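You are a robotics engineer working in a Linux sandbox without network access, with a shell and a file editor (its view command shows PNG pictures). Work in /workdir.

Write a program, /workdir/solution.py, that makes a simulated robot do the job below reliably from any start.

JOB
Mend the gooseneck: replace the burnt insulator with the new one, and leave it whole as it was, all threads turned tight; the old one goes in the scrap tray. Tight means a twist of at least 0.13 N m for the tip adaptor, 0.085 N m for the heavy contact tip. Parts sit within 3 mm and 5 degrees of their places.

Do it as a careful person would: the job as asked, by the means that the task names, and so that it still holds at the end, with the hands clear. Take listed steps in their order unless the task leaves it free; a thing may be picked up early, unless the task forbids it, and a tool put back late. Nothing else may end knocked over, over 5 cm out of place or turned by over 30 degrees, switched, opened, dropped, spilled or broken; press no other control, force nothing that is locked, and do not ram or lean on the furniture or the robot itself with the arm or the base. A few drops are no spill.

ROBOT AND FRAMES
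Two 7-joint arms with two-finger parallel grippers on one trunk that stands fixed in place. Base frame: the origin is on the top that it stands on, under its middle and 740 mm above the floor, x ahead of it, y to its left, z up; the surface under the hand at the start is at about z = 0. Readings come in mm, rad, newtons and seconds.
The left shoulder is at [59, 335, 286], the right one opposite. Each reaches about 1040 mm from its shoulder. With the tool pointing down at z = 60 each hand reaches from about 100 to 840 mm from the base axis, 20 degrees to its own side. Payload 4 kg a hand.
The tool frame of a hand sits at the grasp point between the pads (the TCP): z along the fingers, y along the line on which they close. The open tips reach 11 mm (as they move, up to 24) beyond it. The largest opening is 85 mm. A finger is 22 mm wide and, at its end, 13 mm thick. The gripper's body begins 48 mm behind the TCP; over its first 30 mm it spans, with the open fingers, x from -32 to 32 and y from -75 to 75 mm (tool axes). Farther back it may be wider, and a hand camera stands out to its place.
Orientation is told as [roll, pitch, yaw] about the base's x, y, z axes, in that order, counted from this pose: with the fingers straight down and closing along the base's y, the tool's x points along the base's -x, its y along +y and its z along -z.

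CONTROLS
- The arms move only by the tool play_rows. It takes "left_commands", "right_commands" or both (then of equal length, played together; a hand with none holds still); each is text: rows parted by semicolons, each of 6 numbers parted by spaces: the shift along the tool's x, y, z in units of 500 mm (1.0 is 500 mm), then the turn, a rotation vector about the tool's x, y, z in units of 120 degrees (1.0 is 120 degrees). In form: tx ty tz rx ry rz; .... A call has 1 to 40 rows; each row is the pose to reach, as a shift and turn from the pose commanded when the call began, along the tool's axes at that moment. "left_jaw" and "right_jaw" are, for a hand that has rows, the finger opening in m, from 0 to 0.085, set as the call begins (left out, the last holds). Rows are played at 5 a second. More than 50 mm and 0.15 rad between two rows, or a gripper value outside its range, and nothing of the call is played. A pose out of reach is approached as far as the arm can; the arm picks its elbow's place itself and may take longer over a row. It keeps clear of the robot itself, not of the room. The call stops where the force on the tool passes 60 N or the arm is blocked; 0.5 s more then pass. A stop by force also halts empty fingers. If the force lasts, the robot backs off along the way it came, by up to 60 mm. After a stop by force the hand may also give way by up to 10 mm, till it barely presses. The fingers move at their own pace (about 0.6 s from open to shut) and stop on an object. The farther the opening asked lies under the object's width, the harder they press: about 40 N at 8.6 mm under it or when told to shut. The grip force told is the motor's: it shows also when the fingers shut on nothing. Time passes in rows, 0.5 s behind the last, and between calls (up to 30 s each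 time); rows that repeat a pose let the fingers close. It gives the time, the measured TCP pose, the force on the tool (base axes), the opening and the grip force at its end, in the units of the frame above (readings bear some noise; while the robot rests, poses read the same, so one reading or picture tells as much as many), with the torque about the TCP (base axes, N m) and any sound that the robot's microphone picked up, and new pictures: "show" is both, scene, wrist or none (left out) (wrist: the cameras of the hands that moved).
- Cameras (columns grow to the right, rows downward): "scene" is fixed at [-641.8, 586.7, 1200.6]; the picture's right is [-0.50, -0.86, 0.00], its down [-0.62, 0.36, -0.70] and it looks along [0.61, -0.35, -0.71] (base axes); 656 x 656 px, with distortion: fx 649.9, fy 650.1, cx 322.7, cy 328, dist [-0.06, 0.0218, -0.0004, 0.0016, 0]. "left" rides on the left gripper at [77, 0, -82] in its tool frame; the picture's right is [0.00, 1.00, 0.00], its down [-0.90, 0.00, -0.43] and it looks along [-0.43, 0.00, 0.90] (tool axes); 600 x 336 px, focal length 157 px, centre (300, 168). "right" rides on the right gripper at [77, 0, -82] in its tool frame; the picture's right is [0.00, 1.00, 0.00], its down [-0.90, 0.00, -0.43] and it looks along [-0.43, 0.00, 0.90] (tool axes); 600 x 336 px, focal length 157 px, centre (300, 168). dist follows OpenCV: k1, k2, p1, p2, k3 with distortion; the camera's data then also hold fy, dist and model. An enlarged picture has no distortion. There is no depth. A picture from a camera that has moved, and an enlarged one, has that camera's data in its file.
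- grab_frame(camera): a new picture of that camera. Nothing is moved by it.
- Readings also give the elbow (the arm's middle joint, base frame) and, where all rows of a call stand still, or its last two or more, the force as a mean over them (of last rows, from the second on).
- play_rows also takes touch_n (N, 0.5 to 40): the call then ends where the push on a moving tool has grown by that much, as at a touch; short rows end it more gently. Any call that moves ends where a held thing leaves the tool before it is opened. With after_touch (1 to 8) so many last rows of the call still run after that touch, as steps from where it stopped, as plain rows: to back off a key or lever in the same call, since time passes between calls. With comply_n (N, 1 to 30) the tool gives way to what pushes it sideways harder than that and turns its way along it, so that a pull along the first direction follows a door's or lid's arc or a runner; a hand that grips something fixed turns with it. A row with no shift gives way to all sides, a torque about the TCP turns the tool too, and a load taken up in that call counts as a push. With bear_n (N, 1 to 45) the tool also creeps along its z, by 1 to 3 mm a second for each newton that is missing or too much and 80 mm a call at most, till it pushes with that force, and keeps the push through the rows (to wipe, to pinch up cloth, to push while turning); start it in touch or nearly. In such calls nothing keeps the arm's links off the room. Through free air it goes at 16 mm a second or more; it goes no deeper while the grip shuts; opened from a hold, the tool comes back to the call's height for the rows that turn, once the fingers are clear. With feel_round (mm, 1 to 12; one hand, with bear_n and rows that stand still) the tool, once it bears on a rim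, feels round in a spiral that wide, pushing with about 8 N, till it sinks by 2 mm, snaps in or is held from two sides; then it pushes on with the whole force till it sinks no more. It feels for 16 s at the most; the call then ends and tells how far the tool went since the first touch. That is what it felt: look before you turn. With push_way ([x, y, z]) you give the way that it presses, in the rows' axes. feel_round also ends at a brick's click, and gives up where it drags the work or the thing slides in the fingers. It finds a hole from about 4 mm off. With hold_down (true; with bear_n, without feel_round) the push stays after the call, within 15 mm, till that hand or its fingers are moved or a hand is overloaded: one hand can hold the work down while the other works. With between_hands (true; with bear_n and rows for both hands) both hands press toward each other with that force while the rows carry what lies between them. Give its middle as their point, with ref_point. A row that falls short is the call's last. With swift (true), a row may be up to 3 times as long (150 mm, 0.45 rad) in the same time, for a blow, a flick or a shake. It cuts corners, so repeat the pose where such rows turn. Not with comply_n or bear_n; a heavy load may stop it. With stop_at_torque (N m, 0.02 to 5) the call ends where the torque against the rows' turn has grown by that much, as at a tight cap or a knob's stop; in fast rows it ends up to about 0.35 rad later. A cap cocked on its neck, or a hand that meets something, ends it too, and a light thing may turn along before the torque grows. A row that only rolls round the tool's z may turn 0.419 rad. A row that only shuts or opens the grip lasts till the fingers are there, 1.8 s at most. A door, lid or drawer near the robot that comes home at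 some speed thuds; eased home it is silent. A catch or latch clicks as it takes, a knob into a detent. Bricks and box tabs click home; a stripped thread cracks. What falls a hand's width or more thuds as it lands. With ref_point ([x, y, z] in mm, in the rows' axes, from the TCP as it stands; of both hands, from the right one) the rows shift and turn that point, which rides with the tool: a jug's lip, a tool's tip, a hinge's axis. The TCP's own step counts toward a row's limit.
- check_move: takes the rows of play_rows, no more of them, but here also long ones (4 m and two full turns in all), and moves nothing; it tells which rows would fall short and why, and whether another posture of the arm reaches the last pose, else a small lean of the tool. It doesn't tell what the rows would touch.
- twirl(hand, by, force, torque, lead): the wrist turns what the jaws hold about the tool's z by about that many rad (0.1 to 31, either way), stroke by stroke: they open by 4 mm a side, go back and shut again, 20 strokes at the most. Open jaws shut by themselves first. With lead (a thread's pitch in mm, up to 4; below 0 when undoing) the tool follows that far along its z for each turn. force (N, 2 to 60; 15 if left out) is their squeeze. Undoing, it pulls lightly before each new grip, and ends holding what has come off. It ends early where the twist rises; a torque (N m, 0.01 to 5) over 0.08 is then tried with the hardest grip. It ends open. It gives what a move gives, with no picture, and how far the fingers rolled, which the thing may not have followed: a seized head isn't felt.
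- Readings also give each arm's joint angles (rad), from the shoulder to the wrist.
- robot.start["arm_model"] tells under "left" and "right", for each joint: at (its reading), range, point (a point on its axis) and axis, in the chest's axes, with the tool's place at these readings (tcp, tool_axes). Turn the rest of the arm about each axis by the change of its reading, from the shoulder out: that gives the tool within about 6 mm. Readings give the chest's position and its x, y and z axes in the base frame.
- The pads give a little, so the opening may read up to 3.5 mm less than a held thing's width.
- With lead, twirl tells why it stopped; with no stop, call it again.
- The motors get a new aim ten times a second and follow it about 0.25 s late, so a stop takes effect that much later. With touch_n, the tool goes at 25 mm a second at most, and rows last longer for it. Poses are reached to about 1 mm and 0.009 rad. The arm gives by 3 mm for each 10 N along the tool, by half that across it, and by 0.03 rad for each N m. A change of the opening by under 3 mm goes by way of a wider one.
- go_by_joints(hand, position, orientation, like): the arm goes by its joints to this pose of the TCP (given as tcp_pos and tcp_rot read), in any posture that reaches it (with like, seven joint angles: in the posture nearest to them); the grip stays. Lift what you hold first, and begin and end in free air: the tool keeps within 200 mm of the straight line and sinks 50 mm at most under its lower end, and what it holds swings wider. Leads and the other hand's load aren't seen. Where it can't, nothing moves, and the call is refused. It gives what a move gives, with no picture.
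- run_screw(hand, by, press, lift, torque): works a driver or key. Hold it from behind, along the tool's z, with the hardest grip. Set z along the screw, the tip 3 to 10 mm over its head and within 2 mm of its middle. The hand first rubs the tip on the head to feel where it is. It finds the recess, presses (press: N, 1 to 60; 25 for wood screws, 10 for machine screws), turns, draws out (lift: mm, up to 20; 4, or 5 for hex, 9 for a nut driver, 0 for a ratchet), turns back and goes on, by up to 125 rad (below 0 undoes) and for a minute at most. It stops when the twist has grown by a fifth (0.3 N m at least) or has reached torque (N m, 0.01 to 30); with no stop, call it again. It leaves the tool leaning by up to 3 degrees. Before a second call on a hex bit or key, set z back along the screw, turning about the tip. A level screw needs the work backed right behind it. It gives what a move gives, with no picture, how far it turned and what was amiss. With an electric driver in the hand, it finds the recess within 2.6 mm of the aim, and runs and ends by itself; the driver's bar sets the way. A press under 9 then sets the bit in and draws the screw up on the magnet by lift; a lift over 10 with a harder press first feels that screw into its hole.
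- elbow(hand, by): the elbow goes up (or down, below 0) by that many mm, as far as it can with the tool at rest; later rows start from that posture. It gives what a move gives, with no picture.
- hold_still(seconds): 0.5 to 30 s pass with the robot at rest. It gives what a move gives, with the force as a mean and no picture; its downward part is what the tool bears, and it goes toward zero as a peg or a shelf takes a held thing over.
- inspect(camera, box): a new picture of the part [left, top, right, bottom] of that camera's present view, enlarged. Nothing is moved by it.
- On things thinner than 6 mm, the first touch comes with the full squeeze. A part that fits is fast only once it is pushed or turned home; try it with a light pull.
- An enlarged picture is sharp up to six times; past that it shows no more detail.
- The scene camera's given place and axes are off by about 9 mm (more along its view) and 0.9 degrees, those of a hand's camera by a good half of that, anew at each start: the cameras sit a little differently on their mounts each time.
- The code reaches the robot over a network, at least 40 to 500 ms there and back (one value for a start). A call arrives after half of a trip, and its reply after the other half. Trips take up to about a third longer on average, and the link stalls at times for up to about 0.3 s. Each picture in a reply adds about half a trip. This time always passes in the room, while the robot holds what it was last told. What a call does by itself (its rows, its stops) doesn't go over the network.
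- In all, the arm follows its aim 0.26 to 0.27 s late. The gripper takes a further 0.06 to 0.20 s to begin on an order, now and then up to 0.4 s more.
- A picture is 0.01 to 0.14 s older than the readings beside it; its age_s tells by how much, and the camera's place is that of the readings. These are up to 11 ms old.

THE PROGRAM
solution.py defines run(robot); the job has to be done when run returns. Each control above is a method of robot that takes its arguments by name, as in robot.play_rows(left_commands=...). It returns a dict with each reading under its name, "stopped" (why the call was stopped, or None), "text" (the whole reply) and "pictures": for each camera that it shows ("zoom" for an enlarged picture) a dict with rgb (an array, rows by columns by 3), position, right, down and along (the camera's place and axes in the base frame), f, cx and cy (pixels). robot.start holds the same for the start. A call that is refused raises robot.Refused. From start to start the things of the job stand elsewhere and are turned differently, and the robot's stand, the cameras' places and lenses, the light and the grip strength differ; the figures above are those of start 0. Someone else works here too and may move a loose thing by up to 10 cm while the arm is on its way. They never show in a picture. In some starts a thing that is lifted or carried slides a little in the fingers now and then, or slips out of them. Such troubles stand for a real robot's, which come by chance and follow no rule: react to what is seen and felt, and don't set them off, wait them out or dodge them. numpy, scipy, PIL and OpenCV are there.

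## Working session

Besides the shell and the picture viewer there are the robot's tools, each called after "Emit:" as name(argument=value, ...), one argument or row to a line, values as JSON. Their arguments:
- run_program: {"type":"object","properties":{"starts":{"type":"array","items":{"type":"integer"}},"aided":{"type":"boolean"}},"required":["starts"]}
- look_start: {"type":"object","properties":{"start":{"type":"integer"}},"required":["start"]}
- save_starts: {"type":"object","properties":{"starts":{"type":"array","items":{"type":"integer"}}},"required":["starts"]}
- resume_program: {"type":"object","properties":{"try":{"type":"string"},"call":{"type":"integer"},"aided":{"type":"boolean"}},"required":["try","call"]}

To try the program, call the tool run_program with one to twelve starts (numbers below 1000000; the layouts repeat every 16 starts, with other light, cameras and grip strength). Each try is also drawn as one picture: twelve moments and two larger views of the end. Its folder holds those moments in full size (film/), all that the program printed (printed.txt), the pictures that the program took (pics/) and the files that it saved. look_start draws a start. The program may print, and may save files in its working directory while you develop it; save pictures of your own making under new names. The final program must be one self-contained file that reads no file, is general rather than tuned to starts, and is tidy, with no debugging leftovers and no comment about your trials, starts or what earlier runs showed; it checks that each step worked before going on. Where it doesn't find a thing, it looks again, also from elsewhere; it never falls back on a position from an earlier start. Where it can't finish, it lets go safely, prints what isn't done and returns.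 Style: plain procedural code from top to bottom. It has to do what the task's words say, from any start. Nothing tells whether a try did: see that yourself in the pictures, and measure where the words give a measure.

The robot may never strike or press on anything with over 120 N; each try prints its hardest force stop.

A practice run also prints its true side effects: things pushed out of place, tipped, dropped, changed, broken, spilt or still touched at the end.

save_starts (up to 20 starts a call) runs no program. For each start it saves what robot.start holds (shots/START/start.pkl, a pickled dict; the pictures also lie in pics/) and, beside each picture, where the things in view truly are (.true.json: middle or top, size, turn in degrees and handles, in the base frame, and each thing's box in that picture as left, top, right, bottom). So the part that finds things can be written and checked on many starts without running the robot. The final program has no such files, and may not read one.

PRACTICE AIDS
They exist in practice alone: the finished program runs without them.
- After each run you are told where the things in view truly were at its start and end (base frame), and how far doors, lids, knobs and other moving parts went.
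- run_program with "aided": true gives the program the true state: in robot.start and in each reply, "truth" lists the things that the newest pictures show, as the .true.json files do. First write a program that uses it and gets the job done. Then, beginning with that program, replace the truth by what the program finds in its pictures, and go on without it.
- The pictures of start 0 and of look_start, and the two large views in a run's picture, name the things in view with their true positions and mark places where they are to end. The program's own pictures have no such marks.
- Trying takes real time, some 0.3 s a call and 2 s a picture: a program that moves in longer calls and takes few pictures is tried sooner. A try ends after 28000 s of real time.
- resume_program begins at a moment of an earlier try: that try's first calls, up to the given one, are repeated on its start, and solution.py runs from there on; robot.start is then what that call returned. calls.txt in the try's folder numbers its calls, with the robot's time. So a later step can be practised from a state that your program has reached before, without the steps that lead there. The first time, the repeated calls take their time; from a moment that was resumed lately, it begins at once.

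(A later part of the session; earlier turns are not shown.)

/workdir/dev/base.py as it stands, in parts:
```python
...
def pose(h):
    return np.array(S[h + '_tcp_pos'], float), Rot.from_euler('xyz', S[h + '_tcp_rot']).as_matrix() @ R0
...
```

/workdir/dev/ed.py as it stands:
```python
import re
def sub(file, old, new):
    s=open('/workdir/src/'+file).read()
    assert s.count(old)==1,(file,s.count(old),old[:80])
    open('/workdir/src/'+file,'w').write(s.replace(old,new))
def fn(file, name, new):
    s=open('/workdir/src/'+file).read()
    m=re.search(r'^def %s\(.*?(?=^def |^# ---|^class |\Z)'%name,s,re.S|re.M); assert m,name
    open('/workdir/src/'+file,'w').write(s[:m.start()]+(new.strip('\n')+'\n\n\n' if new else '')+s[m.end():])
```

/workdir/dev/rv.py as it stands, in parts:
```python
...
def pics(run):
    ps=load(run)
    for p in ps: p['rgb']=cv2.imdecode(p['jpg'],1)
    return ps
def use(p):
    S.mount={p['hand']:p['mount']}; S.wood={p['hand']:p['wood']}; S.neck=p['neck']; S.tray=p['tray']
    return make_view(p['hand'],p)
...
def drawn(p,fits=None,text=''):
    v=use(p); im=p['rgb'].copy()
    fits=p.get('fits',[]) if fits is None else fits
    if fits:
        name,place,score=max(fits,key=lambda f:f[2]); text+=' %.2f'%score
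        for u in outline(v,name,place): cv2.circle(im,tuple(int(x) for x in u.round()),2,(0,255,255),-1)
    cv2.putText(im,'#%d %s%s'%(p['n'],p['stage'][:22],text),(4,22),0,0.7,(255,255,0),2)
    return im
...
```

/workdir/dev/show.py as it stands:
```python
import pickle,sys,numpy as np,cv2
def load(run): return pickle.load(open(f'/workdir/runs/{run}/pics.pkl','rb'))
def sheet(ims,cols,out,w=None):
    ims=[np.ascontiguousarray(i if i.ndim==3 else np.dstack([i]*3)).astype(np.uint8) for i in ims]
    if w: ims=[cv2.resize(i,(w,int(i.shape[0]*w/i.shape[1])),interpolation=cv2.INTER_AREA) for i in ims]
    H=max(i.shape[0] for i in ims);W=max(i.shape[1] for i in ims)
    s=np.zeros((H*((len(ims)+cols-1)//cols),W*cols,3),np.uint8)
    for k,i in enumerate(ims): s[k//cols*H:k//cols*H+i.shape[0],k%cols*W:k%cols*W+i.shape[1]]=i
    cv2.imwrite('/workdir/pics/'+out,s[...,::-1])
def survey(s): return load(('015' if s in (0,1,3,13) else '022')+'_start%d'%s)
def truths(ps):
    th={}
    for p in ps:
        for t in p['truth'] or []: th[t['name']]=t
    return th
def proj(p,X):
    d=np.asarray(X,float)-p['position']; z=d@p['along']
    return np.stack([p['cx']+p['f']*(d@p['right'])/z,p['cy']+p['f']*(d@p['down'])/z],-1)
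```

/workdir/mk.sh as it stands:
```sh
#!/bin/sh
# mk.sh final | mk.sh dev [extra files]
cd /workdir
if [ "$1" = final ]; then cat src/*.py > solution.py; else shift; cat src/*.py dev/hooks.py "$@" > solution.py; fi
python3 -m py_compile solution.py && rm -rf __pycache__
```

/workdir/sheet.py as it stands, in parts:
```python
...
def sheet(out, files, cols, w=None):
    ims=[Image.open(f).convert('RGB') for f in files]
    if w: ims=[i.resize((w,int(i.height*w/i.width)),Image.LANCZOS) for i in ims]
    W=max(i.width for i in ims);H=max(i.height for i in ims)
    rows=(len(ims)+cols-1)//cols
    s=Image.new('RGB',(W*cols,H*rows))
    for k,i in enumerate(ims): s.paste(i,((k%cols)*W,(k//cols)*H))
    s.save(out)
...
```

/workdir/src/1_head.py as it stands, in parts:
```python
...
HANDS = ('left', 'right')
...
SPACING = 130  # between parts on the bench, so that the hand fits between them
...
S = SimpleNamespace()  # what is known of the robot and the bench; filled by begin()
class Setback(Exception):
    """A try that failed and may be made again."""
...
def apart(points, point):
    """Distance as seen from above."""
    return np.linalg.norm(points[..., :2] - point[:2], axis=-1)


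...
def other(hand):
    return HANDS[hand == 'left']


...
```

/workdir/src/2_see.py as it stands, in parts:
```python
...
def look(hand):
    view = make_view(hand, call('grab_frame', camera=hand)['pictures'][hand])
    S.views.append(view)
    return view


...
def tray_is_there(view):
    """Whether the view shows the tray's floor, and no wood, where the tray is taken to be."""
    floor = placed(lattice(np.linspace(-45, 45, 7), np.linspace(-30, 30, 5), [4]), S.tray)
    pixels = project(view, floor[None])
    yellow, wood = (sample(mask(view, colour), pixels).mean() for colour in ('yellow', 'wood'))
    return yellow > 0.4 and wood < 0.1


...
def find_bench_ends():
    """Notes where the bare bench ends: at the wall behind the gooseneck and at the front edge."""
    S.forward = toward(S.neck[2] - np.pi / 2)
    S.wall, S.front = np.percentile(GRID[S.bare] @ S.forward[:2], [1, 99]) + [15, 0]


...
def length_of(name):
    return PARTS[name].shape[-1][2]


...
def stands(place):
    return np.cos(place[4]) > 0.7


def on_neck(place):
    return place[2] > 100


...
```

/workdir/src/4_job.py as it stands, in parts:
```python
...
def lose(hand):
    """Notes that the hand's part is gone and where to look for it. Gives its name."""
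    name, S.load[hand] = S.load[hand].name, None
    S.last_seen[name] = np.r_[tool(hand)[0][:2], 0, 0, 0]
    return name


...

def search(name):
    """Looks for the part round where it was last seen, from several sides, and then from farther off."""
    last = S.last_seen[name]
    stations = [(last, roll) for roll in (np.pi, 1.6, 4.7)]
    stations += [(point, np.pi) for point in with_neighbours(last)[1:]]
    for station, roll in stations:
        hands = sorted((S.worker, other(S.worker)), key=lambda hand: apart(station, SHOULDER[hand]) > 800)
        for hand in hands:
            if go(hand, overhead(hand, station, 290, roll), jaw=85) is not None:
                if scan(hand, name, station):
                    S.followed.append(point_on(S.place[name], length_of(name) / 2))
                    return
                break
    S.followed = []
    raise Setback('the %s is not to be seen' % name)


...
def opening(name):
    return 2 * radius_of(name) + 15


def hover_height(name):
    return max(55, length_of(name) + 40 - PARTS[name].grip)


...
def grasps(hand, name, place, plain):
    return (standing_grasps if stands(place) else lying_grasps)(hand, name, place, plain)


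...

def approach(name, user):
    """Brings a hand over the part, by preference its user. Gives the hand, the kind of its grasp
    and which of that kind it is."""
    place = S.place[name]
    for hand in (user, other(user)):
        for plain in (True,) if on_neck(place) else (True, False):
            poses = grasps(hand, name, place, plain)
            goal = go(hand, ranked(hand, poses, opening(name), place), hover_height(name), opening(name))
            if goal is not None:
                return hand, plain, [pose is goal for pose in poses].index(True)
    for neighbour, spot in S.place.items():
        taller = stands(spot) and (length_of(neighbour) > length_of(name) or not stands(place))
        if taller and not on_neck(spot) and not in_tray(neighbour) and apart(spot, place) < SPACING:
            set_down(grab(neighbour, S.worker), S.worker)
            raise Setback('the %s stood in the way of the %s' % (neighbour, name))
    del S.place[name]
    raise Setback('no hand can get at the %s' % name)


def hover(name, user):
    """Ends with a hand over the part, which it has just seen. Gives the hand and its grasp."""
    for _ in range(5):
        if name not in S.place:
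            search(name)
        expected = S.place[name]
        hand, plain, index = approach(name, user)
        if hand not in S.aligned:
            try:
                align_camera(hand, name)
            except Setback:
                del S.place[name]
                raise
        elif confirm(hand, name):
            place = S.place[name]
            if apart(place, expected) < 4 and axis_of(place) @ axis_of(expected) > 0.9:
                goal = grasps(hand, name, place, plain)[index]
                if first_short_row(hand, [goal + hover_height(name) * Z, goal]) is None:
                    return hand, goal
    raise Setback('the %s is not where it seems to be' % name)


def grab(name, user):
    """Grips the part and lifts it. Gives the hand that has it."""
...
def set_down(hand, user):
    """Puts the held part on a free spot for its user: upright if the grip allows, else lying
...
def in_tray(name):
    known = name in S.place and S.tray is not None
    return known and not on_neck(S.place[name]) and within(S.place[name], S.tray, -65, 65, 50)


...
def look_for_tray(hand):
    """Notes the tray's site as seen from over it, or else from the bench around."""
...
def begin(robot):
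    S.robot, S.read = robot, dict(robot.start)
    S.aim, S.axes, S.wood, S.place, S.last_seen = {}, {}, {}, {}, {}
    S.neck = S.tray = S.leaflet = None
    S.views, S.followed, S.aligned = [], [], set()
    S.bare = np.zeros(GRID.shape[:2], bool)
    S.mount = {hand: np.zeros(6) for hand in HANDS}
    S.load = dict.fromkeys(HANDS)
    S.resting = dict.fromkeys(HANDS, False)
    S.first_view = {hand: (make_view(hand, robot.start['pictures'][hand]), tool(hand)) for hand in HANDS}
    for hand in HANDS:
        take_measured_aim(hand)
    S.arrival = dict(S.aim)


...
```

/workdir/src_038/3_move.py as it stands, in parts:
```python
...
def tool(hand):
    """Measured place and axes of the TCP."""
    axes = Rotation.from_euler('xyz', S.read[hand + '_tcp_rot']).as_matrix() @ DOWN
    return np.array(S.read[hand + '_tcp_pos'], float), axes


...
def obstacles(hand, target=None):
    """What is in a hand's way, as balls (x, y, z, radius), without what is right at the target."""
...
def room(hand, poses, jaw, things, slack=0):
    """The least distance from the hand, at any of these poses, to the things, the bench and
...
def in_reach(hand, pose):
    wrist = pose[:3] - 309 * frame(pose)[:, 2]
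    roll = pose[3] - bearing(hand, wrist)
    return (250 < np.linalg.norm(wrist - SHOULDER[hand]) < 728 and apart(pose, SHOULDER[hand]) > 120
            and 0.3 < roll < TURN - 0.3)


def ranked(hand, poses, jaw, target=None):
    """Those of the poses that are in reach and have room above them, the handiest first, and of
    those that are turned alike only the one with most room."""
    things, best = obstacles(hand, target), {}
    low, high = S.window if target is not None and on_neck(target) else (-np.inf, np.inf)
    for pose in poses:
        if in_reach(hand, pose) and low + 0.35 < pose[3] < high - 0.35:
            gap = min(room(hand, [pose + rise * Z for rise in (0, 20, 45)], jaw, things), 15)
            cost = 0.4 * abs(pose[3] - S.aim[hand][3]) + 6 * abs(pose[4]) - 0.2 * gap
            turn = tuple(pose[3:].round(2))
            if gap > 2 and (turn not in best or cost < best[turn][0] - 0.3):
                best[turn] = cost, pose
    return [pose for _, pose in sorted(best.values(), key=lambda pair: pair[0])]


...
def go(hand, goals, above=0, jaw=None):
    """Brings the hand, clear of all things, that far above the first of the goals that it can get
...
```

```bash
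cd /workdir && grep -n "INJECT\|SETBACK\|find_tray\|1.0 ->" runs/039_start13/log.txt | cut -c1-190 | head -14; echo;  grep -n "INJECT\|SETBACK\|find_tray\|head _ .* 1.0 ->" runs/039_start10/log.txt | cut -c1-190 | tail -n +3| head -24
```

```text
44:  59.4 #48   = find_tray [9] -> [ 430.  -355.     2.4] T([424.0, -359.0, 13.0] tilt 0 yaw -40.0 @42)
50:  66.2 #51    = refine _ nozzle _ [1] 1.0 -> 0.89 mid [ 202.5  -285.58  164.75] [0. 0.] T([203.0, -285.0, 165.0] tilt 0 yaw -45.0 @51)
66:  93.6 #64     = refine _ nozzle _ [2] 1.0 -> 0.75 mid [ 185.75 -105.     40.  ] [0. 0.] T([186.0, -105.0, 40.0] tilt 0 yaw 178.0 @64)
71:  97.1 #67    = refine _ guard _ [1] 1.0 -> 0.62 mid [ 202.5  -285.58  177.25] [0. 0.] T([203.0, -285.0, 178.0] tilt 0 yaw -45.0 @67)
80: 110.9 #75     INJECT drop guard bench
85: 115.8 #79     SETBACK the guard slipped out of the fingers
115: 122.0 #92     = refine _ guard _ [2] 1.0 -> 0.79 mid [ 353.25 -323.01    7.  ] [0. 0.] T([353.0, -323.0, 7.0] tilt 180 yaw 39.0 @92)
116: 122.0 #92     = refine _ guard _ [3] 1.0 -> 0.48 mid [ 355.   -323.26   10.3 ] [2.97 1.57] T([353.0, -323.0, 7.0] tilt 180 yaw 39.0 @92)
121: 122.0 #92    SETBACK no hand can get at the guard
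364: 289.6 #215     SETBACK the guard is not to be seen
400: 317.4 #234     = refine _ guard _ [2] 1.0 -> 0.86 mid [ 353.25 -322.76    7.  ] [0. 0.] T([353.0, -323.0, 7.0] tilt 180 yaw 39.0 @234)
401: 317.4 #234     = refine _ guard _ [3] 1.0 -> 0.44 mid [ 352.   -323.26   10.3 ] [1.99 1.57] T([353.0, -323.0, 7.0] tilt 180 yaw 39.0 @234)
406: 317.4 #234    SETBACK no hand can get at the guard
647: 488.1 #357     SETBACK the guard is not to be seen

106: 125.0 #96    = refine _ head _ [1] 1.0 -> 0.60 mid [210.03 291.63 181.  ] [0. 0.] T([210.0, 292.0, 182.0] tilt 0 yaw -105.0 @96)
161: 229.7 #140     = refine _ head _ [2] 1.0 -> 0.69 mid [353.25  -9.75  52.5 ] [0. 0.] T([353.0, -9.0, 52.0] tilt 0 yaw -72.0 @140)
175: 247.4 #152    INJECT drop burnt insulator bench
180: 251.9 #156    SETBACK the burnt insulator slipped out of the fingers
237: 302.1 #189    = refine _ head _ [2] 1.0 -> 0.64 mid [354.   -9.5  52.5] [0. 0.] T([353.0, -9.0, 52.0] tilt 0 yaw -72.0 @189)
245: 315.0 #197    INJECT drop head neck
250: 319.9 #201    SETBACK the head slipped out of the fingers
280: 325.9 #214     = refine _ head _ [3] 1.0 -> 0.79 mid [139.51 338.83   9.2 ] [3.26 1.57] T([141.0, 338.0, 9.0] tilt 91 yaw -85.0 @214)
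285: 325.9 #214    SETBACK no hand can get at the head
547: 549.2 #361     SETBACK the head is not to be seen
577: 574.2 #374     = refine _ head _ [3] 1.0 -> 0.79 mid [139.76 338.61   9.2 ] [3.26 1.57] T([141.0, 338.0, 9.0] tilt 91 yaw -85.0 @374)
582: 574.2 #374    SETBACK no hand can get at the head
844: 797.9 #521     SETBACK the head is not to be seen
876: 821.1 #536     = refine _ head _ [3] 1.0 -> 0.80 mid [140.01 338.89   9.2 ] [3.26 1.57] T([141.0, 338.0, 9.0] tilt 91 yaw -85.0 @536)
881: 821.1 #536    SETBACK no hand can get at the head
1144:1068.5 #684     SETBACK the head is not to be seen
```

```bash
cd /workdir && sed -n 40,46p runs/039_start13/log.txt | cut -c1-200; sed -n 114,122p runs/039_start13/log.txt | cut -c1-200; cat > /tmp/u.py <<'E'
__name__='x'; exec(open('/workdir/dev/rv.py').read())
ps=pics('039_start13')
p=[p for p in ps if p['n']==92][0]; use(p)
S.bare=np.load('runs/039_start13/bare.npy'); S.leaflet=None; S.place=dict(p['place']); S.load=dict.fromkeys(HANDS); S.aim={h:p['aim'] for h in HANDS}
find_bench_ends()
pl=np.array([353.25,-323,0,0,0]); S.place['guard']=pl
for hand in HANDS:
    things=obstacles(hand,pl)
    for plain in (True,False):
        g=grasps(hand,'guard',pl,plain)
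        r=[(min(room(hand,[q+r*Z for r in (0,20,45)],opening('guard'),things),15),in_reach(hand,q)) for q in g]
        print(hand,plain,len(g),max(r),max([x for x in r if x[1]],default=None))
near=things[apart(things,pl)<40]; print(near)
sel=[q for q in ps if 78<=q['n']<=92]
sheet([drawn(q) for q in (sel[0],sel[1],sel[-1])],3,'v.png',w=600)
E
python3 /tmp/u.py
```

```text
  59.4 #42   = find_gooseneck [9] [ 200.   -285.      5.55] -> [ 200.   -285.      5.52] T([203.0, -285.0, 165.0] tilt 0 yaw -45.0 @42)
  59.4 #43    . check left hand would fall short: row 21, 22, 23, 24, 25, 26, 27, 28, 29, 30, 31, 32 (row 21: the arm would meet the other arm; short by 0.0 mm and 0.105 rad; another posture of the ar
  59.4 #45   = wrist_limit left -1 -> 129.0
  59.4 #48   = wrist_limit left 1 -> 341.0
  59.4 #48   = find_tray [9] -> [ 430.  -355.     2.4] T([424.0, -359.0, 13.0] tilt 0 yaw -40.0 @42)
  59.4 #48   = find_leaflet [9] -> [185.   -40.     5.55] T([251.0, 27.0, 133.0] tilt 0 yaw -42.0 @42)
  59.4 #48  > take_off nozzle
 122.0 #91     = refine _ guard _ [1] 2.5 -> 0.00 mid [ 202.5  -285.58  169.5 ] [0. 0.] T([353.0, -323.0, 7.0] tilt 180 yaw 39.0 @91)
 122.0 #92     = refine _ guard _ [2] 1.0 -> 0.79 mid [ 353.25 -323.01    7.  ] [0. 0.] T([353.0, -323.0, 7.0] tilt 180 yaw 39.0 @92)
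 122.0 #92     = refine _ guard _ [3] 1.0 -> 0.48 mid [ 355.   -323.26   10.3 ] [2.97 1.57] T([353.0, -323.0, 7.0] tilt 180 yaw 39.0 @92)
 122.0 #92    = go left [0] 55 35.6 -> None
 122.0 #92    = go left [0] 55 35.6 -> None
 122.0 #92    = go right [0] 55 35.6 -> None
 122.0 #92    = go right [0] 55 35.6 -> None
 122.0 #92    SETBACK no hand can get at the guard
 122.0 #92  > back_off
left True 17 (np.float64(-2.31651970748293), np.True_) (np.float64(-2.31651970748293), np.True_)
left False 693 (np.float64(1.7757427067581144), np.True_) (np.float64(1.7757427067581144), np.True_)
right True 17 (np.float64(-2.2895644789549525), np.True_) (np.float64(-2.2895644789549525), np.True_)
right False 693 (np.float64(1.5306130077784559), np.False_) (np.float64(0.7358656469916376), np.True_)
[[ 363.51 -359.19   21.      5.  ]
 [ 357.32 -353.51   21.      5.  ]
 [ 351.12 -347.84   21.      5.  ]
 [ 385.71 -310.09   21.      5.  ]
 [ 381.38 -314.81   21.      5.  ]
 [ 377.06 -319.52   21.      5.  ]
 [ 372.74 -324.24   21.      5.  ]
 [ 368.41 -328.96   21.      5.  ]
 [ 364.09 -333.68   21.      5.  ]
 [ 359.77 -338.4    21.      5.  ]
 [ 355.44 -343.12   21.      5.  ]
 [ 351.12 -347.84   21.      5.  ]]
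```

View /workdir/pics/v.png

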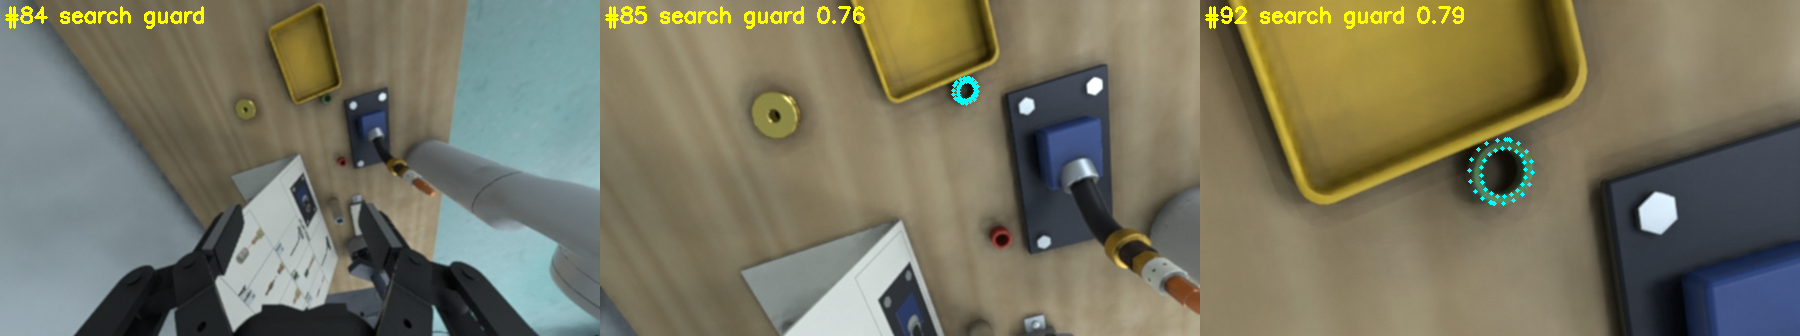

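```bash
cd /workdir && for r in runs/02[4-9]* runs/03[0-59]*; do echo "$(basename $r) nat=$(grep -c 'TROUBLE drop' $r/log.txt 2>/dev/null) inj=$(grep -c INJECT $r/log.txt 2>/dev/null) $(grep -h Setback $r/printed.txt 2>/dev/null | sort | uniq -c | sed 's/Setback: //; s/^ *//' | tr '\n' ';' | cut -c1-170)"; done
```

```text
024_start0 nat=0 inj=0 13 0.0851 is not a number from 0 to 0.085;1 the burnt insulator is not to be seen;
024_start1 nat=0 inj=0 
024_start14 nat=0 inj=0 13 0.0851 is not a number from 0 to 0.085;1 the burnt insulator is not to be seen;
024_start3 nat=0 inj=0 1 the right arm was held up;
024_start4 nat=0 inj=0 10 0.0852 is not a number from 0 to 0.085;2 the burnt insulator is not clearly seen;1 the burnt insulator is not to be seen;1 the left hand does not get to the tray;
024_start8 nat=0 inj=0 7 no hand can get at the new insulator;
025_start14 nat=0 inj=0 
025_start3 nat=0 inj=0 
025_start4 nat=0 inj=0 
025_start8 nat=0 inj=0 7 the new insulator could not be gripped upright;
026_start0 nat=0 inj=0 1 the burnt insulator is not in the tray;
026_start1 nat=0 inj=0 
026_start10 nat=0 inj=0 1 the hand does not get over the gooseneck;
026_start5 nat=0 inj=0 7 the contact tip is not between the fingers;
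026_start6 nat=0 inj=0 
026_start7 nat=0 inj=0 7 the contact tip is not between the fingers;
026_start8 nat=0 inj=0 
026_start9 nat=0 inj=0 
027_start0 nat=0 inj=0 1 the nozzle does not go on;
027_start11 nat=0 inj=0 7 no hand can get at the new insulator;
027_start12 nat=0 inj=0 
027_start13 nat=0 inj=0 
027_start15 nat=0 inj=0 
027_start2 nat=1 inj=0 6 the nozzle is not where it seems to be;1 the nozzle slipped out of the fingers;
027_start5 nat=0 inj=0 
027_start7 nat=0 inj=0 
028_start11 nat=0 inj=0 7 no hand can get at the new insulator;
028_start12 nat=0 inj=1 6 no hand can get at the head;1 the head slipped out of the fingers;
028_start13 nat=0 inj=1 6 the new insulator is not to be seen;1 the new insulator slipped out of the fingers;
028_start15 nat=0 inj=1 6 the guard is not to be seen;1 the guard slipped out of the fingers;
028_start2 nat=0 inj=1 6 no hand can get at the nozzle;1 the nozzle slipped out of the fingers;
029_start11 nat= inj= 
030_start0 nat=1 inj=1 5 no hand can get at the nozzle;2 the nozzle slipped out of the fingers;
030_start11 nat=0 inj=0 
030_start12 nat=0 inj=1 1 the head is no longer in the fingers;1 the head slipped out of the fingers;
030_start2 nat=0 inj=1 1 the guard is not rightly between the fingers;1 the nozzle slipped out of the fingers;
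031_start0 nat=1 inj=0 1 the guard slipped out of the fingers;1 the head does not go on;
031_start12 nat=0 inj=0 
031_start2 nat=0 inj=0 
031_start40 nat=0 inj=0 1 the guard is not rightly between the fingers;
031_start41 nat=0 inj=0 
031_start42 nat=0 inj=0 
031_start43 nat=0 inj=0 1 no hand can get at the new insulator;1 the fingers met something beside the new insulator;1 the guard does not go on;
031_start44 nat=0 inj=0 
031_start45 nat=0 inj=0 
031_start46 nat=0 inj=0 
031_start47 nat=0 inj=0 
031_start48 nat=0 inj=0 
032_start1 nat=0 inj=1 6 the guard is not to be seen;1 the guard slipped out of the fingers;
032_start10 nat=0 inj=1 1 the nozzle slipped out of the fingers;
032_start13 nat=0 inj=1 6 no hand can get at the head;1 the head slipped out of the fingers;
032_start3 nat=0 inj=1 5 the contact tip is not between the fingers;1 the new insulator slipped out of the fingers;
032_start5 nat=0 inj=1 1 the burnt insulator is not to be seen;1 the burnt insulator slipped out of the fingers;1 the left hand does not get to the tray;
032_start6 nat=0 inj=1 1 the nozzle slipped out of the fingers;
032_start7 nat=0 inj=2 1 the guard slipped out of the fingers;1 the new insulator stood in the way of the nozzle;1 the nozzle slipped out of the fingers;
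032_start9 nat=0 inj=1 1 the fingers met something beside the nozzle;1 the head slipped out of the fingers;
033_start3 nat= inj= 
034_start0 nat=0 inj=1 1 the guard slipped out of the fingers;
034_start10 nat=0 inj=1 1 no hand can get at the new insulator;5 the new insulator is not to be seen;1 the new insulator slipped out of the fingers;
034_start15 nat=0 inj=1 1 the head slipped out of the fingers;
034_start3 nat=0 inj=1 1 the head is not where it was put;1 the new insulator slipped out of the fingers;
034_start4 nat=0 inj=0 7 the gooseneck is out of reach;
034_start8 nat=0 inj=1 6 the guard is not to be seen;1 the guard slipped out of the fingers;
035_start1 nat=0 inj=0 1 the new insulator is not rightly between the fingers;
035_start10 nat=0 inj=1 1 the guard is not rightly between the fingers;1 the new insulator slipped out of the fingers;
035_start11 nat=0 inj=0 
035_start13 nat=0 inj=0 
035_start14 nat=0 inj=0 
035_start4 nat=0 inj=1 1 the new insulator slipped out of the fingers;
035_start5 nat=1 inj=0 6 the new insulator is not to be seen;1 the new insulator slipped out of the fingers;
035_start6 nat=0 inj=0 1 the head does not go on;
035_start7 nat=0 inj=0 
035_start9 nat=0 inj=0 
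039_start0 nat=0 inj=2 1 the head slipped out of the fingers;6 the new insulator is not to be seen;1 the new insulator slipped out of the fingers;
039_start1 nat=0 inj=1 1 the nozzle slipped out of the fingers;
039_start10 nat=0 inj=2 3 no hand can get at the head;1 the burnt insulator slipped out of the fingers;3 the head is not to be seen;1 the head slipped out of the fingers;
039_start13 nat=0 inj=1 3 no hand can get at the guard;3 the guard is not to be seen;1 the guard slipped out of the fingers;
039_start5 nat=0 inj=0 
039_start9 nat=0 inj=2 1 the guard slipped out of the fingers;1 the nozzle slipped out of the fingers;
```

```bash
cd /workdir && python3 - <<'E'
exec(open('dev/ed.py').read())
sub('3_move.py','''def ranked(hand, poses, jaw, target=None):
    """Those of the poses that are in reach and have room above them, the handiest first, and of
    those that are turned alike only the one with most room."""''','''def ranked(hand, poses, jaw, target=None, least=2):
    """Those of the poses that are in reach and have at least that room, also above them: the
    handiest first, and of those that are turned alike only the one with most room."""''')
sub('3_move.py','''            cost = 0.4 * abs(pose[3] - S.aim[hand][3]) + 6 * abs(pose[4]) - 0.2 * gap
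''','''            cost = 0.4 * abs(pose[3] - S.aim[hand][3]) + 6 * abs(pose[4]) - 0.2 * gap - 2 * min(gap, 2)
''')
sub('3_move.py','if gap > 2 and (turn','if gap > least and (turn')
sub('4_job.py','''    for hand in (user, other(user)):
        for plain in (True,) if on_neck(place) else (True, False):
            poses = grasps(hand, name, place, plain)
            goal = go(hand, ranked(hand, poses, opening(name), place), hover_height(name), opening(name))
            if goal is not None:
                return hand, plain, [pose is goal for pose in poses].index(True)
    for neighbour''','''    tries = [(hand, plain, 2) for hand in (user, other(user)) for plain in (True, False)]
    tries += [(hand, False, -3) for hand in (user, other(user))]  # room is reckoned amply
    for hand, plain, least in tries[:1] if on_neck(place) else tries:
        poses = grasps(hand, name, place, plain)
        goals = ranked(hand, poses, opening(name), place, least)
        goal = go(hand, goals, hover_height(name), opening(name))
        if goal is not None:
            return hand, plain, [pose is goal for pose in poses].index(True)
    for neighbour''')
E
grep -n "other(user)\|S.window" src/4_job.py | head -20; grep -n -B12 -A6 "not rightly" runs/035_start1/log.txt | cut -c1-210
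```

```text
182:    S.window = [wrist_limit(hand, -1), wrist_limit(hand, 1)]
259:    tries = [(hand, plain, 2) for hand in (user, other(user)) for plain in (True, False)]
260:    tries += [(hand, False, -3) for hand in (user, other(user))]  # room is reckoned amply
423:    start = S.window[sense < 0]
430:        S.window[sense > 0] = S.aim[hand][3] - 0.15 * sense
442:    turn = np.clip(S.window[sense > 0] - start, -np.pi, np.pi)
503:    while len(twists) < 24 and S.aim[hand][3] - 0.07 > S.window[0]:
240- 357.1 #217    = refine _ burnt insulator _ [3] 1.0 -> 0.67 mid [ 74.62 136.17  14.5 ] [0.83 1.57] T([74.0, 135.0, 12.0] tilt 0 yaw 68.0 @217)
241- 357.1 #217  > put_on new insulator
242- 357.1 #217   > grab new insulator left
243- 361.1 #219     . l [ 190.2 -134.    81.9] [ 0.  -0.   2.9] F [-0.5, -0.1, -0.2] Mz 0.03 w 35.8 e0 J1.3,0.7,0.0,1.7,-0.0,0.8,-1.0 {'left_jaw': 0.036} 
244- 361.1 #219    = go left [13] 55 36.0 -> [ 190.  -135.    26.5    2.9    0. ]
245- 361.1 #220    = refine _ new insulator _ [2] 1.0 -> 0.95 mid [ 189.5  -134.75    8.  ] [0. 0.] T([190.0, -135.0, 8.0] tilt 0 yaw 34.0 @220)
246- 361.1 #220    = refine _ new insulator _ [3] 1.0 -> 0.69 mid [ 190.25 -135.5    10.5 ] [1.31 1.57] T([190.0, -135.0, 8.0] tilt 0 yaw 34.0 @220)
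247- 362.7 #222    . l [ 191.  -134.6   82.2] [ 0.  -0.   2.9] F [0.3, 0.1, 0.1] Mz -0.01 w 35.8 e0 J1.3,0.7,0.0,1.7,-0.0,0.8,-1.0  
248- 363.8 #223     . l [ 190.  -135.2   82.1] [ 0.  -0.   2.9] F [1.7, 0.5, -0.5] Mz -0.01 w 35.8 e1 J1.3,0.7,0.0,1.7,-0.0,0.8,-1.0  
249- 367.4 #224     . l [ 188.8 -134.8   26.4] [ 0.  -0.   2.9] F [-0.3, -0.8, -0.7] Mz 0.02 w 35.8 e-1 J1.3,0.8,0.0,1.7,-0.0,0.6,-1.0 {'touch_n': 3} 
250- 367.4 #224    = lower left [ 189.5  -134.75   26.5     2.9     0.  ] 0 4 -> 0.0
251- 368.8 #225    . l [ 188.8 -134.8   26.6] [ 0.  -0.   2.9] F [0.5, -0.1, 0.3] Mz -0.02 w 0.0 e-1 J1.3,0.8,0.0,1.7,-0.0,0.6,-1.0 {'left_jaw': 0.0} 
252: 368.8 #225    SETBACK the new insulator is not rightly between the fingers
253- 368.8 #225  > back_off
254- 370.1 #226   . l [ 188.8 -134.8   26.5] [ 0.  -0.   2.9] F [0.4, -0.3, 0.9] Mz 0.01 w 46.2 e-1 J1.3,0.8,0.0,1.7,-0.0,0.6,-1.0 {'left_jaw': np.float64(0.046)} 
255- 371.9 #227   . l [ 188.6 -134.9   96.5] [ 0.  -0.   2.9] F [0.1, 0.0, -0.2] Mz 0.01 w 46.2 e0 J1.3,0.6,0.0,1.7,-0.0,0.8,-1.0  
256- 371.9 #227  > put_on new insulator
257- 371.9 #227   > grab new insulator left
258- 373.9 #229     . l [ 189.2 -135.2   81. ] [ 0.  -0.   2.9] F [-1.5, 0.5, -0.2] Mz 0.0 w 36.5 e0 J1.3,0.7,0.0,1.7,-0.0,0.8,-1.0 {'left_jaw': 0.036} 
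```

```bash
cd /workdir && python3 - <<'E'
exec(open('dev/ed.py').read())
fn('4_job.py','approach','''
def in_the_way(name):
    """The parts on the bench that stand close by this one and higher than it."""
    place = S.place[name]
    return [neighbour for neighbour, spot in S.place.items()
            if stands(spot) and (length_of(neighbour) > length_of(name) or not stands(place))
            and not on_neck(spot) and not in_tray(neighbour) and apart(spot, place) < SPACING]


def approach(name, user):
    """Brings a hand over the part, by preference its user. Gives the hand, the kind of its grasp
    and which of that kind it is."""
    place, neighbours, hands = S.place[name], in_the_way(name), (user, other(user))
    tries = [(hand, plain, 2) for hand in hands for plain in (True, False) if plain or not on_neck(place)]
    if not on_neck(place) and not neighbours:  # room is reckoned amply, and the hand feels its way down
        tries += [(hand, False, -3) for hand in hands]
    for hand, plain, least in tries:
        poses = grasps(hand, name, place, plain)
        goal = go(hand, ranked(hand, poses, opening(name), place, least), hover_height(name), opening(name))
        if goal is not None:
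            return hand, plain, [pose is goal for pose in poses].index(True)
    if neighbours:
        set_down(grab(neighbours[0], S.worker), S.worker)
        raise Setback('the %s stood in the way of the %s' % (neighbours[0], name))
    del S.place[name]
    raise Setback('no hand can get at the %s' % name)
''')
sub('4_job.py','''    if name not in S.place:
        search(name)
    if in_tray(name):
        return
''','''    if name not in S.place:
        search(name)
    fell, S.fallen = S.fallen == name, None  # after a fall it is taken up once more, to be set down
    if in_tray(name) and not fell:
        return
''')
sub('4_job.py','''        search(name)
    if not in_tray(name):
        raise Setback('the burnt''','''        search(name)
    elif not tray_is_there(look(hand)):
        look_for_tray(hand)
    if not in_tray(name):
        raise Setback('the burnt''')
sub('4_job.py','''    name, S.load[hand] = S.load[hand].name, None
    S.last_seen[name] = np.r_[tool(hand)[0][:2], 0, 0, 0]
    return name''','''    S.fallen, S.load[hand] = S.load[hand].name, None
    S.last_seen[S.fallen] = np.r_[tool(hand)[0][:2], 0, 0, 0]
    return S.fallen''')
sub('4_job.py','S.neck = S.tray = S.leaflet = None','S.neck = S.tray = S.leaflet = S.fallen = None')
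E
awk 'length>110{print FILENAME": "FNR": "length}' src/*.py; ./mk.sh dev
```

```text
(no output)
```

Emit:
run_program(
  starts=[100,101,102,103,104,105,106,107,108,109,110,111],
)

```text
start 100: the program ran to its end; ended at 606 s after 339 calls; force stops 0; side effects: none; picture: runs/040_start100/film.png
truly, at the start (base frame, mm): insulator middle [203.0, -194.0, 8.0], turned 160.0 degrees; heavy contact tip middle [203.0, -285.0, 182.0], turned -45.0 degrees; push-on nozzle middle [203.0, -285.0, 165.0], turned -45.0 degrees; scrap top [442.0, -482.0, 4.0], turned -56.0 degrees; leaflet middle [319.0, -28.0, 133.0], turned -41.0 degrees; scrap tray middle [442.0, -482.0, 13.0], turned -56.0 degrees; inlet guide middle [337.0, -547.0, 20.0], turned -47.0 degrees; grooved drive roll middle [493.0, -221.0, 10.0], turned -51.0 degrees
truly, at the end (base frame, mm): insulator middle [203.0, -285.0, 133.0], turned 117.0 degrees; gas diffuser middle [203.0, -285.0, 162.0], turned -70.0 degrees; spatter guard middle [203.0, -285.0, 178.0], turned -146.0 degrees; heavy contact tip middle [203.0, -285.0, 182.0], turned -91.0 degrees; push-on nozzle middle [203.0, -285.0, 165.0], turned -122.0 degrees; burnt insulator middle [448.0, -486.0, 12.0], turned 7.0 degrees; scrap top [442.0, -482.0, 4.0], turned -56.0 degrees; leaflet middle [319.0, -28.0, 133.0], turned -41.0 degrees
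Setback: the nozzle slipped out of the fingers
The gooseneck is mended.

start 101: the program ran to its end; ended at 576 s after 290 calls; force stops 0; side effects: none; picture: runs/040_start101/film.png
truly, at the start (base frame, mm): insulator middle [306.0, -204.0, 8.0], turned -3.0 degrees; heavy contact tip middle [203.0, -285.0, 182.0], turned -45.0 degrees; push-on nozzle middle [203.0, -285.0, 165.0], turned -45.0 degrees; scrap top [518.0, -395.0, 4.0], turned -16.0 degrees; leaflet middle [371.0, 20.0, 133.0], turned -40.0 degrees; inlet guide middle [337.0, -547.0, 20.0], turned -47.0 degrees; grooved drive roll middle [493.0, -221.0, 10.0], turned -51.0 degrees; scrap tray middle [518.0, -395.0, 13.0], turned -16.0 degrees
truly, at the end (base frame, mm): spatter guard middle [203.0, -284.0, 178.0], turned -167.0 degrees; heavy contact tip middle [203.0, -285.0, 182.0], turned 105.0 degrees; push-on nozzle middle [203.0, -285.0, 165.0], turned -24.0 degrees; burnt insulator middle [522.0, -404.0, 12.0], turned -26.0 degrees; scrap top [518.0, -395.0, 4.0], turned -16.0 degrees; leaflet middle [371.0, 20.0, 133.0], turned -40.0 degrees
The gooseneck is mended.

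start 102: the program ran to its end; ended at 1082 s after 1010 calls; force stops 0; side effects: none; picture: runs/040_start102/film.png
truly, at the start (base frame, mm): insulator middle [28.0, -184.0, 8.0], turned -139.0 degrees; heavy contact tip middle [108.0, -205.0, 182.0], turned 90.0 degrees; push-on nozzle middle [108.0, -205.0, 165.0], turned 90.0 degrees; scrap top [86.0, 143.0, 4.0], turned 86.0 degrees; inlet guide middle [198.0, 75.0, 20.0], turned 88.0 degrees
truly, at the end (base frame, mm): insulator middle [51.0, -192.0, 10.0], turned 178.0 degrees; gas diffuser middle [165.0, 38.0, 32.0], turned 130.0 degrees; spatter guard middle [210.0, -81.0, 7.0], turned 86.0 degrees; tip adaptor middle [165.0, 37.0, 20.0], turned 130.0 degrees; heavy contact tip middle [165.0, 37.0, 52.0], turned 131.0 degrees; push-on nozzle middle [242.0, -206.0, 40.0], turned 50.0 degrees; burnt insulator middle [86.0, 145.0, 12.0], turned 17.0 degrees; scrap top [86.0, 143.0, 4.0], turned 86.0 degrees; inlet guide middle [198.0, 75.0, 20.0], turned 88.0 degrees; scrap tray middle [86.0, 143.0, 13.0], turned 86.0 degrees
Setback: the nozzle slipped out of the fingers
Setback: the new insulator slipped out of the fingers
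Setback: no hand can get at the new insulator
Setback: the new insulator is not to be seen
Setback: no hand can get at the new insulator
Setback: the new insulator is not to be seen
Setback: no hand can get at the new insulator
Setback: the new insulator is not to be seen
Not done: put on the new insulator; set in the adaptor with diffuser and tip; turn the threads tight; put on the spatter guard; push on the nozzle.

start 103: the program ran to its end; ended at 541 s after 276 calls; force stops 0; side effects: none; picture: runs/040_start103/film.png
truly, at the start (base frame, mm): insulator middle [226.0, -198.0, 8.0], turned 55.0 degrees; heavy contact tip middle [203.0, -285.0, 182.0], turned -45.0 degrees; push-on nozzle middle [203.0, -285.0, 165.0], turned -45.0 degrees; scrap top [420.0, -362.0, 4.0], turned -15.0 degrees; leaflet middle [306.0, 50.0, 133.0], turned -39.0 degrees; grooved drive roll middle [493.0, -221.0, 10.0], turned -51.0 degrees; inlet guide middle [337.0, -547.0, 20.0], turned -47.0 degrees
truly, at the end (base frame, mm): spatter guard middle [203.0, -285.0, 178.0], turned -45.0 degrees; heavy contact tip middle [203.0, -285.0, 182.0], turned -111.0 degrees; push-on nozzle middle [203.0, -285.0, 165.0], turned -45.0 degrees; burnt insulator middle [419.0, -362.0, 12.0], turned -11.0 degrees; scrap top [420.0, -362.0, 4.0], turned -15.0 degrees; leaflet middle [306.0, 50.0, 133.0], turned -39.0 degrees
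The gooseneck is mended.

start 104: the program ran to its end; ended at 587 s after 363 calls; force stops 0; side effects: none; picture: runs/040_start104/film.png
truly, at the start (base frame, mm): insulator middle [17.0, -106.0, 8.0], turned 128.0 degrees; heavy contact tip middle [108.0, -205.0, 182.0], turned 90.0 degrees; push-on nozzle middle [108.0, -205.0, 165.0], turned 90.0 degrees; scrap top [106.0, 129.0, 4.0], turned 88.0 degrees; inlet guide middle [198.0, 75.0, 20.0], turned 88.0 degrees
truly, at the end (base frame, mm): insulator middle [108.0, -205.0, 133.0], turned -141.0 degrees; spatter guard middle [108.0, -205.0, 178.0], turned 109.0 degrees; heavy contact tip middle [108.0, -205.0, 182.0], turned 99.0 degrees; push-on nozzle middle [108.0, -205.0, 165.0], turned 90.0 degrees; burnt insulator middle [100.0, 131.0, 12.0], turned 39.0 degrees; scrap top [106.0, 129.0, 4.0], turned 88.0 degrees; scrap tray middle [106.0, 129.0, 13.0], turned 88.0 degrees; inlet guide middle [198.0, 75.0, 20.0], turned 88.0 degrees
The gooseneck is mended.

start 105: the program ran to its end; ended at 544 s after 293 calls; force stops 0; side effects: none; picture: runs/040_start105/film.png
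truly, at the start (base frame, mm): insulator middle [64.0, -121.0, 8.0], turned -170.0 degrees; heavy contact tip middle [158.0, -155.0, 182.0], turned 90.0 degrees; push-on nozzle middle [158.0, -155.0, 165.0], turned 90.0 degrees; scrap top [96.0, 177.0, 4.0], turned 56.0 degrees; inlet guide middle [248.0, 125.0, 20.0], turned 88.0 degrees
truly, at the end (base frame, mm): insulator middle [157.0, -155.0, 133.0], turned 177.0 degrees; gas diffuser middle [158.0, -155.0, 162.0], turned 86.0 degrees; spatter guard middle [158.0, -155.0, 178.0], turned 112.0 degrees; tip adaptor middle [158.0, -155.0, 150.0], turned 86.0 degrees; heavy contact tip middle [158.0, -155.0, 182.0], turned 60.0 degrees; push-on nozzle middle [158.0, -155.0, 165.0], turned 90.0 degrees; burnt insulator middle [93.0, 180.0, 12.0], turned 52.0 degrees; scrap top [96.0, 177.0, 4.0], turned 56.0 degrees; scrap tray middle [96.0, 177.0, 13.0], turned 56.0 degrees; inlet guide middle [248.0, 125.0, 20.0], turned 88.0 degrees
Setback: the fingers do not get round the guard
The gooseneck is mended.

start 106: the program ran to its end; ended at 561 s after 290 calls; force stops 0; side effects: none; picture: runs/040_start106/film.png
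truly, at the start (base frame, mm): insulator middle [31.0, 159.0, 8.0], turned -153.0 degrees; heavy contact tip middle [210.0, 292.0, 182.0], turned -135.0 degrees; push-on nozzle middle [210.0, 292.0, 165.0], turned -135.0 degrees; scrap top [142.0, 45.0, 4.0], turned -135.0 degrees; grooved drive roll middle [274.0, 2.0, 10.0], turned -141.0 degrees
truly, at the end (base frame, mm): insulator middle [209.0, 292.0, 133.0], turned 171.0 degrees; gas diffuser middle [210.0, 292.0, 165.0], turned -70.0 degrees; spatter guard middle [221.0, 148.0, 7.0], turned -120.0 degrees; tip adaptor middle [210.0, 292.0, 154.0], turned -70.0 degrees; heavy contact tip middle [210.0, 292.0, 186.0], turned -69.0 degrees; push-on nozzle middle [356.0, 268.0, 40.0], turned -148.0 degrees; burnt insulator middle [147.0, 42.0, 12.0], turned -135.0 degrees; scrap top [142.0, 45.0, 4.0], turned -135.0 degrees
Setback: the wrist does not turn that far
Setback: the nozzle stood in the way of the head
Setback: no hand can get at the head
Setback: no hand can get at the head
Setback: no hand can get at the head
Setback: no hand can get at the head
Setback: no hand can get at the head
Not done: turn the threads tight; put on the spatter guard; push on the nozzle.

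start 107: the program ran to its end; ended at 523 s after 315 calls; force stops 0; side effects: none; picture: runs/040_start107/film.png
truly, at the start (base frame, mm): insulator middle [137.0, -255.0, 8.0], turned -146.0 degrees; push-on nozzle middle [203.0, -285.0, 165.0], turned -45.0 degrees; scrap top [435.0, -405.0, 4.0], turned -6.0 degrees; leaflet middle [309.0, 54.0, 133.0], turned -30.0 degrees; grooved drive roll middle [493.0, -221.0, 10.0], turned -51.0 degrees
truly, at the end (base frame, mm): spatter guard middle [203.0, -284.0, 178.0], turned -46.0 degrees; heavy contact tip middle [203.0, -285.0, 182.0], turned -79.0 degrees; push-on nozzle middle [203.0, -285.0, 165.0], turned -45.0 degrees; burnt insulator middle [435.0, -409.0, 12.0], turned 9.0 degrees; scrap top [435.0, -405.0, 4.0], turned -6.0 degrees; leaflet middle [309.0, 54.0, 133.0], turned -30.0 degrees
The gooseneck is mended.

start 108: the program ran to its end; ended at 517 s after 269 calls; force stops 0; side effects: none; picture: runs/040_start108/film.png
truly, at the start (base frame, mm): insulator middle [308.0, -80.0, 8.0], turned 30.0 degrees; heavy contact tip middle [158.0, -155.0, 182.0], turned 90.0 degrees; push-on nozzle middle [158.0, -155.0, 165.0], turned 90.0 degrees; scrap top [51.0, 172.0, 4.0], turned 110.0 degrees
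truly, at the end (base frame, mm): spatter guard middle [158.0, -155.0, 178.0], turned 90.0 degrees; heavy contact tip middle [158.0, -155.0, 182.0], turned 67.0 degrees; push-on nozzle middle [158.0, -155.0, 165.0], turned 90.0 degrees; burnt insulator middle [48.0, 177.0, 12.0], turned 34.0 degrees; scrap top [51.0, 172.0, 4.0], turned 110.0 degrees; inlet guide middle [248.0, 125.0, 20.0], turned 88.0 degrees; scrap tray middle [51.0, 172.0, 13.0], turned 110.0 degrees
The gooseneck is mended.

start 109: the program ran to its end; ended at 500 s after 270 calls; force stops 0; side effects: none; picture: runs/040_start109/film.png
truly, at the start (base frame, mm): insulator middle [241.0, -220.0, 8.0], turned 135.0 degrees; heavy contact tip middle [203.0, -285.0, 182.0], turned -45.0 degrees; push-on nozzle middle [203.0, -285.0, 165.0], turned -45.0 degrees; scrap top [424.0, -359.0, 4.0], turned -40.0 degrees; leaflet middle [251.0, 27.0, 133.0], turned -42.0 degrees; scrap tray middle [424.0, -359.0, 13.0], turned -40.0 degrees
truly, at the end (base frame, mm): insulator middle [203.0, -285.0, 133.0], turned 118.0 degrees; spatter guard middle [202.0, -285.0, 178.0], turned -23.0 degrees; heavy contact tip middle [203.0, -285.0, 182.0], turned -113.0 degrees; push-on nozzle middle [203.0, -285.0, 165.0], turned -166.0 degrees; burnt insulator middle [423.0, -356.0, 12.0], turned 3.0 degrees; scrap top [424.0, -359.0, 4.0], turned -40.0 degrees; leaflet middle [251.0, 27.0, 133.0], turned -42.0 degrees
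The gooseneck is mended.

start 110: the program ran to its end; ended at 562 s after 315 calls; force stops 0; side effects: none; picture: runs/040_start110/film.png
truly, at the start (base frame, mm): insulator middle [313.0, -461.0, 8.0], turned -149.0 degrees; heavy contact tip middle [203.0, -285.0, 182.0], turned -45.0 degrees; push-on nozzle middle [203.0, -285.0, 165.0], turned -45.0 degrees; scrap top [433.0, -331.0, 4.0], turned -64.0 degrees; leaflet middle [361.0, 58.0, 133.0], turned -33.0 degrees; inlet guide middle [337.0, -547.0, 20.0], turned -47.0 degrees; grooved drive roll middle [493.0, -221.0, 10.0], turned -51.0 degrees; scrap tray middle [433.0, -331.0, 13.0], turned -64.0 degrees
truly, at the end (base frame, mm): insulator middle [203.0, -285.0, 133.0], turned 145.0 degrees; spatter guard middle [203.0, -284.0, 178.0], turned -46.0 degrees; heavy contact tip middle [203.0, -285.0, 182.0], turned -74.0 degrees; push-on nozzle middle [203.0, -285.0, 165.0], turned -46.0 degrees; burnt insulator middle [433.0, -331.0, 12.0], turned -28.0 degrees; scrap top [433.0, -331.0, 4.0], turned -64.0 degrees; leaflet middle [361.0, 58.0, 133.0], turned -33.0 degrees
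The gooseneck is mended.

start 111: the program ran to its end; ended at 525 s after 268 calls; force stops 0; side effects: none; picture: runs/040_start111/film.png
truly, at the start (base frame, mm): insulator middle [195.0, 49.0, 8.0], turned 13.0 degrees; heavy contact tip middle [92.0, 105.0, 182.0], turned -90.0 degrees; push-on nozzle middle [92.0, 105.0, 165.0], turned -90.0 degrees; scrap top [100.0, -129.0, 4.0], turned 97.0 degrees; leaflet middle [290.0, 414.0, 133.0], turned -90.0 degrees; grooved drive roll middle [342.0, -55.0, 10.0], turned -96.0 degrees
truly, at the end (base frame, mm): spatter guard middle [92.0, 105.0, 178.0], turned -104.0 degrees; heavy contact tip middle [92.0, 105.0, 182.0], turned -93.0 degrees; push-on nozzle middle [92.0, 105.0, 165.0], turned -69.0 degrees; burnt insulator middle [95.0, -131.0, 12.0], turned -19.0 degrees; scrap top [100.0, -129.0, 4.0], turned 97.0 degrees; inlet guide middle [2.0, -175.0, 20.0], turned -92.0 degrees; scrap tray middle [100.0, -129.0, 13.0], turned 97.0 degrees
The gooseneck is mended.
```

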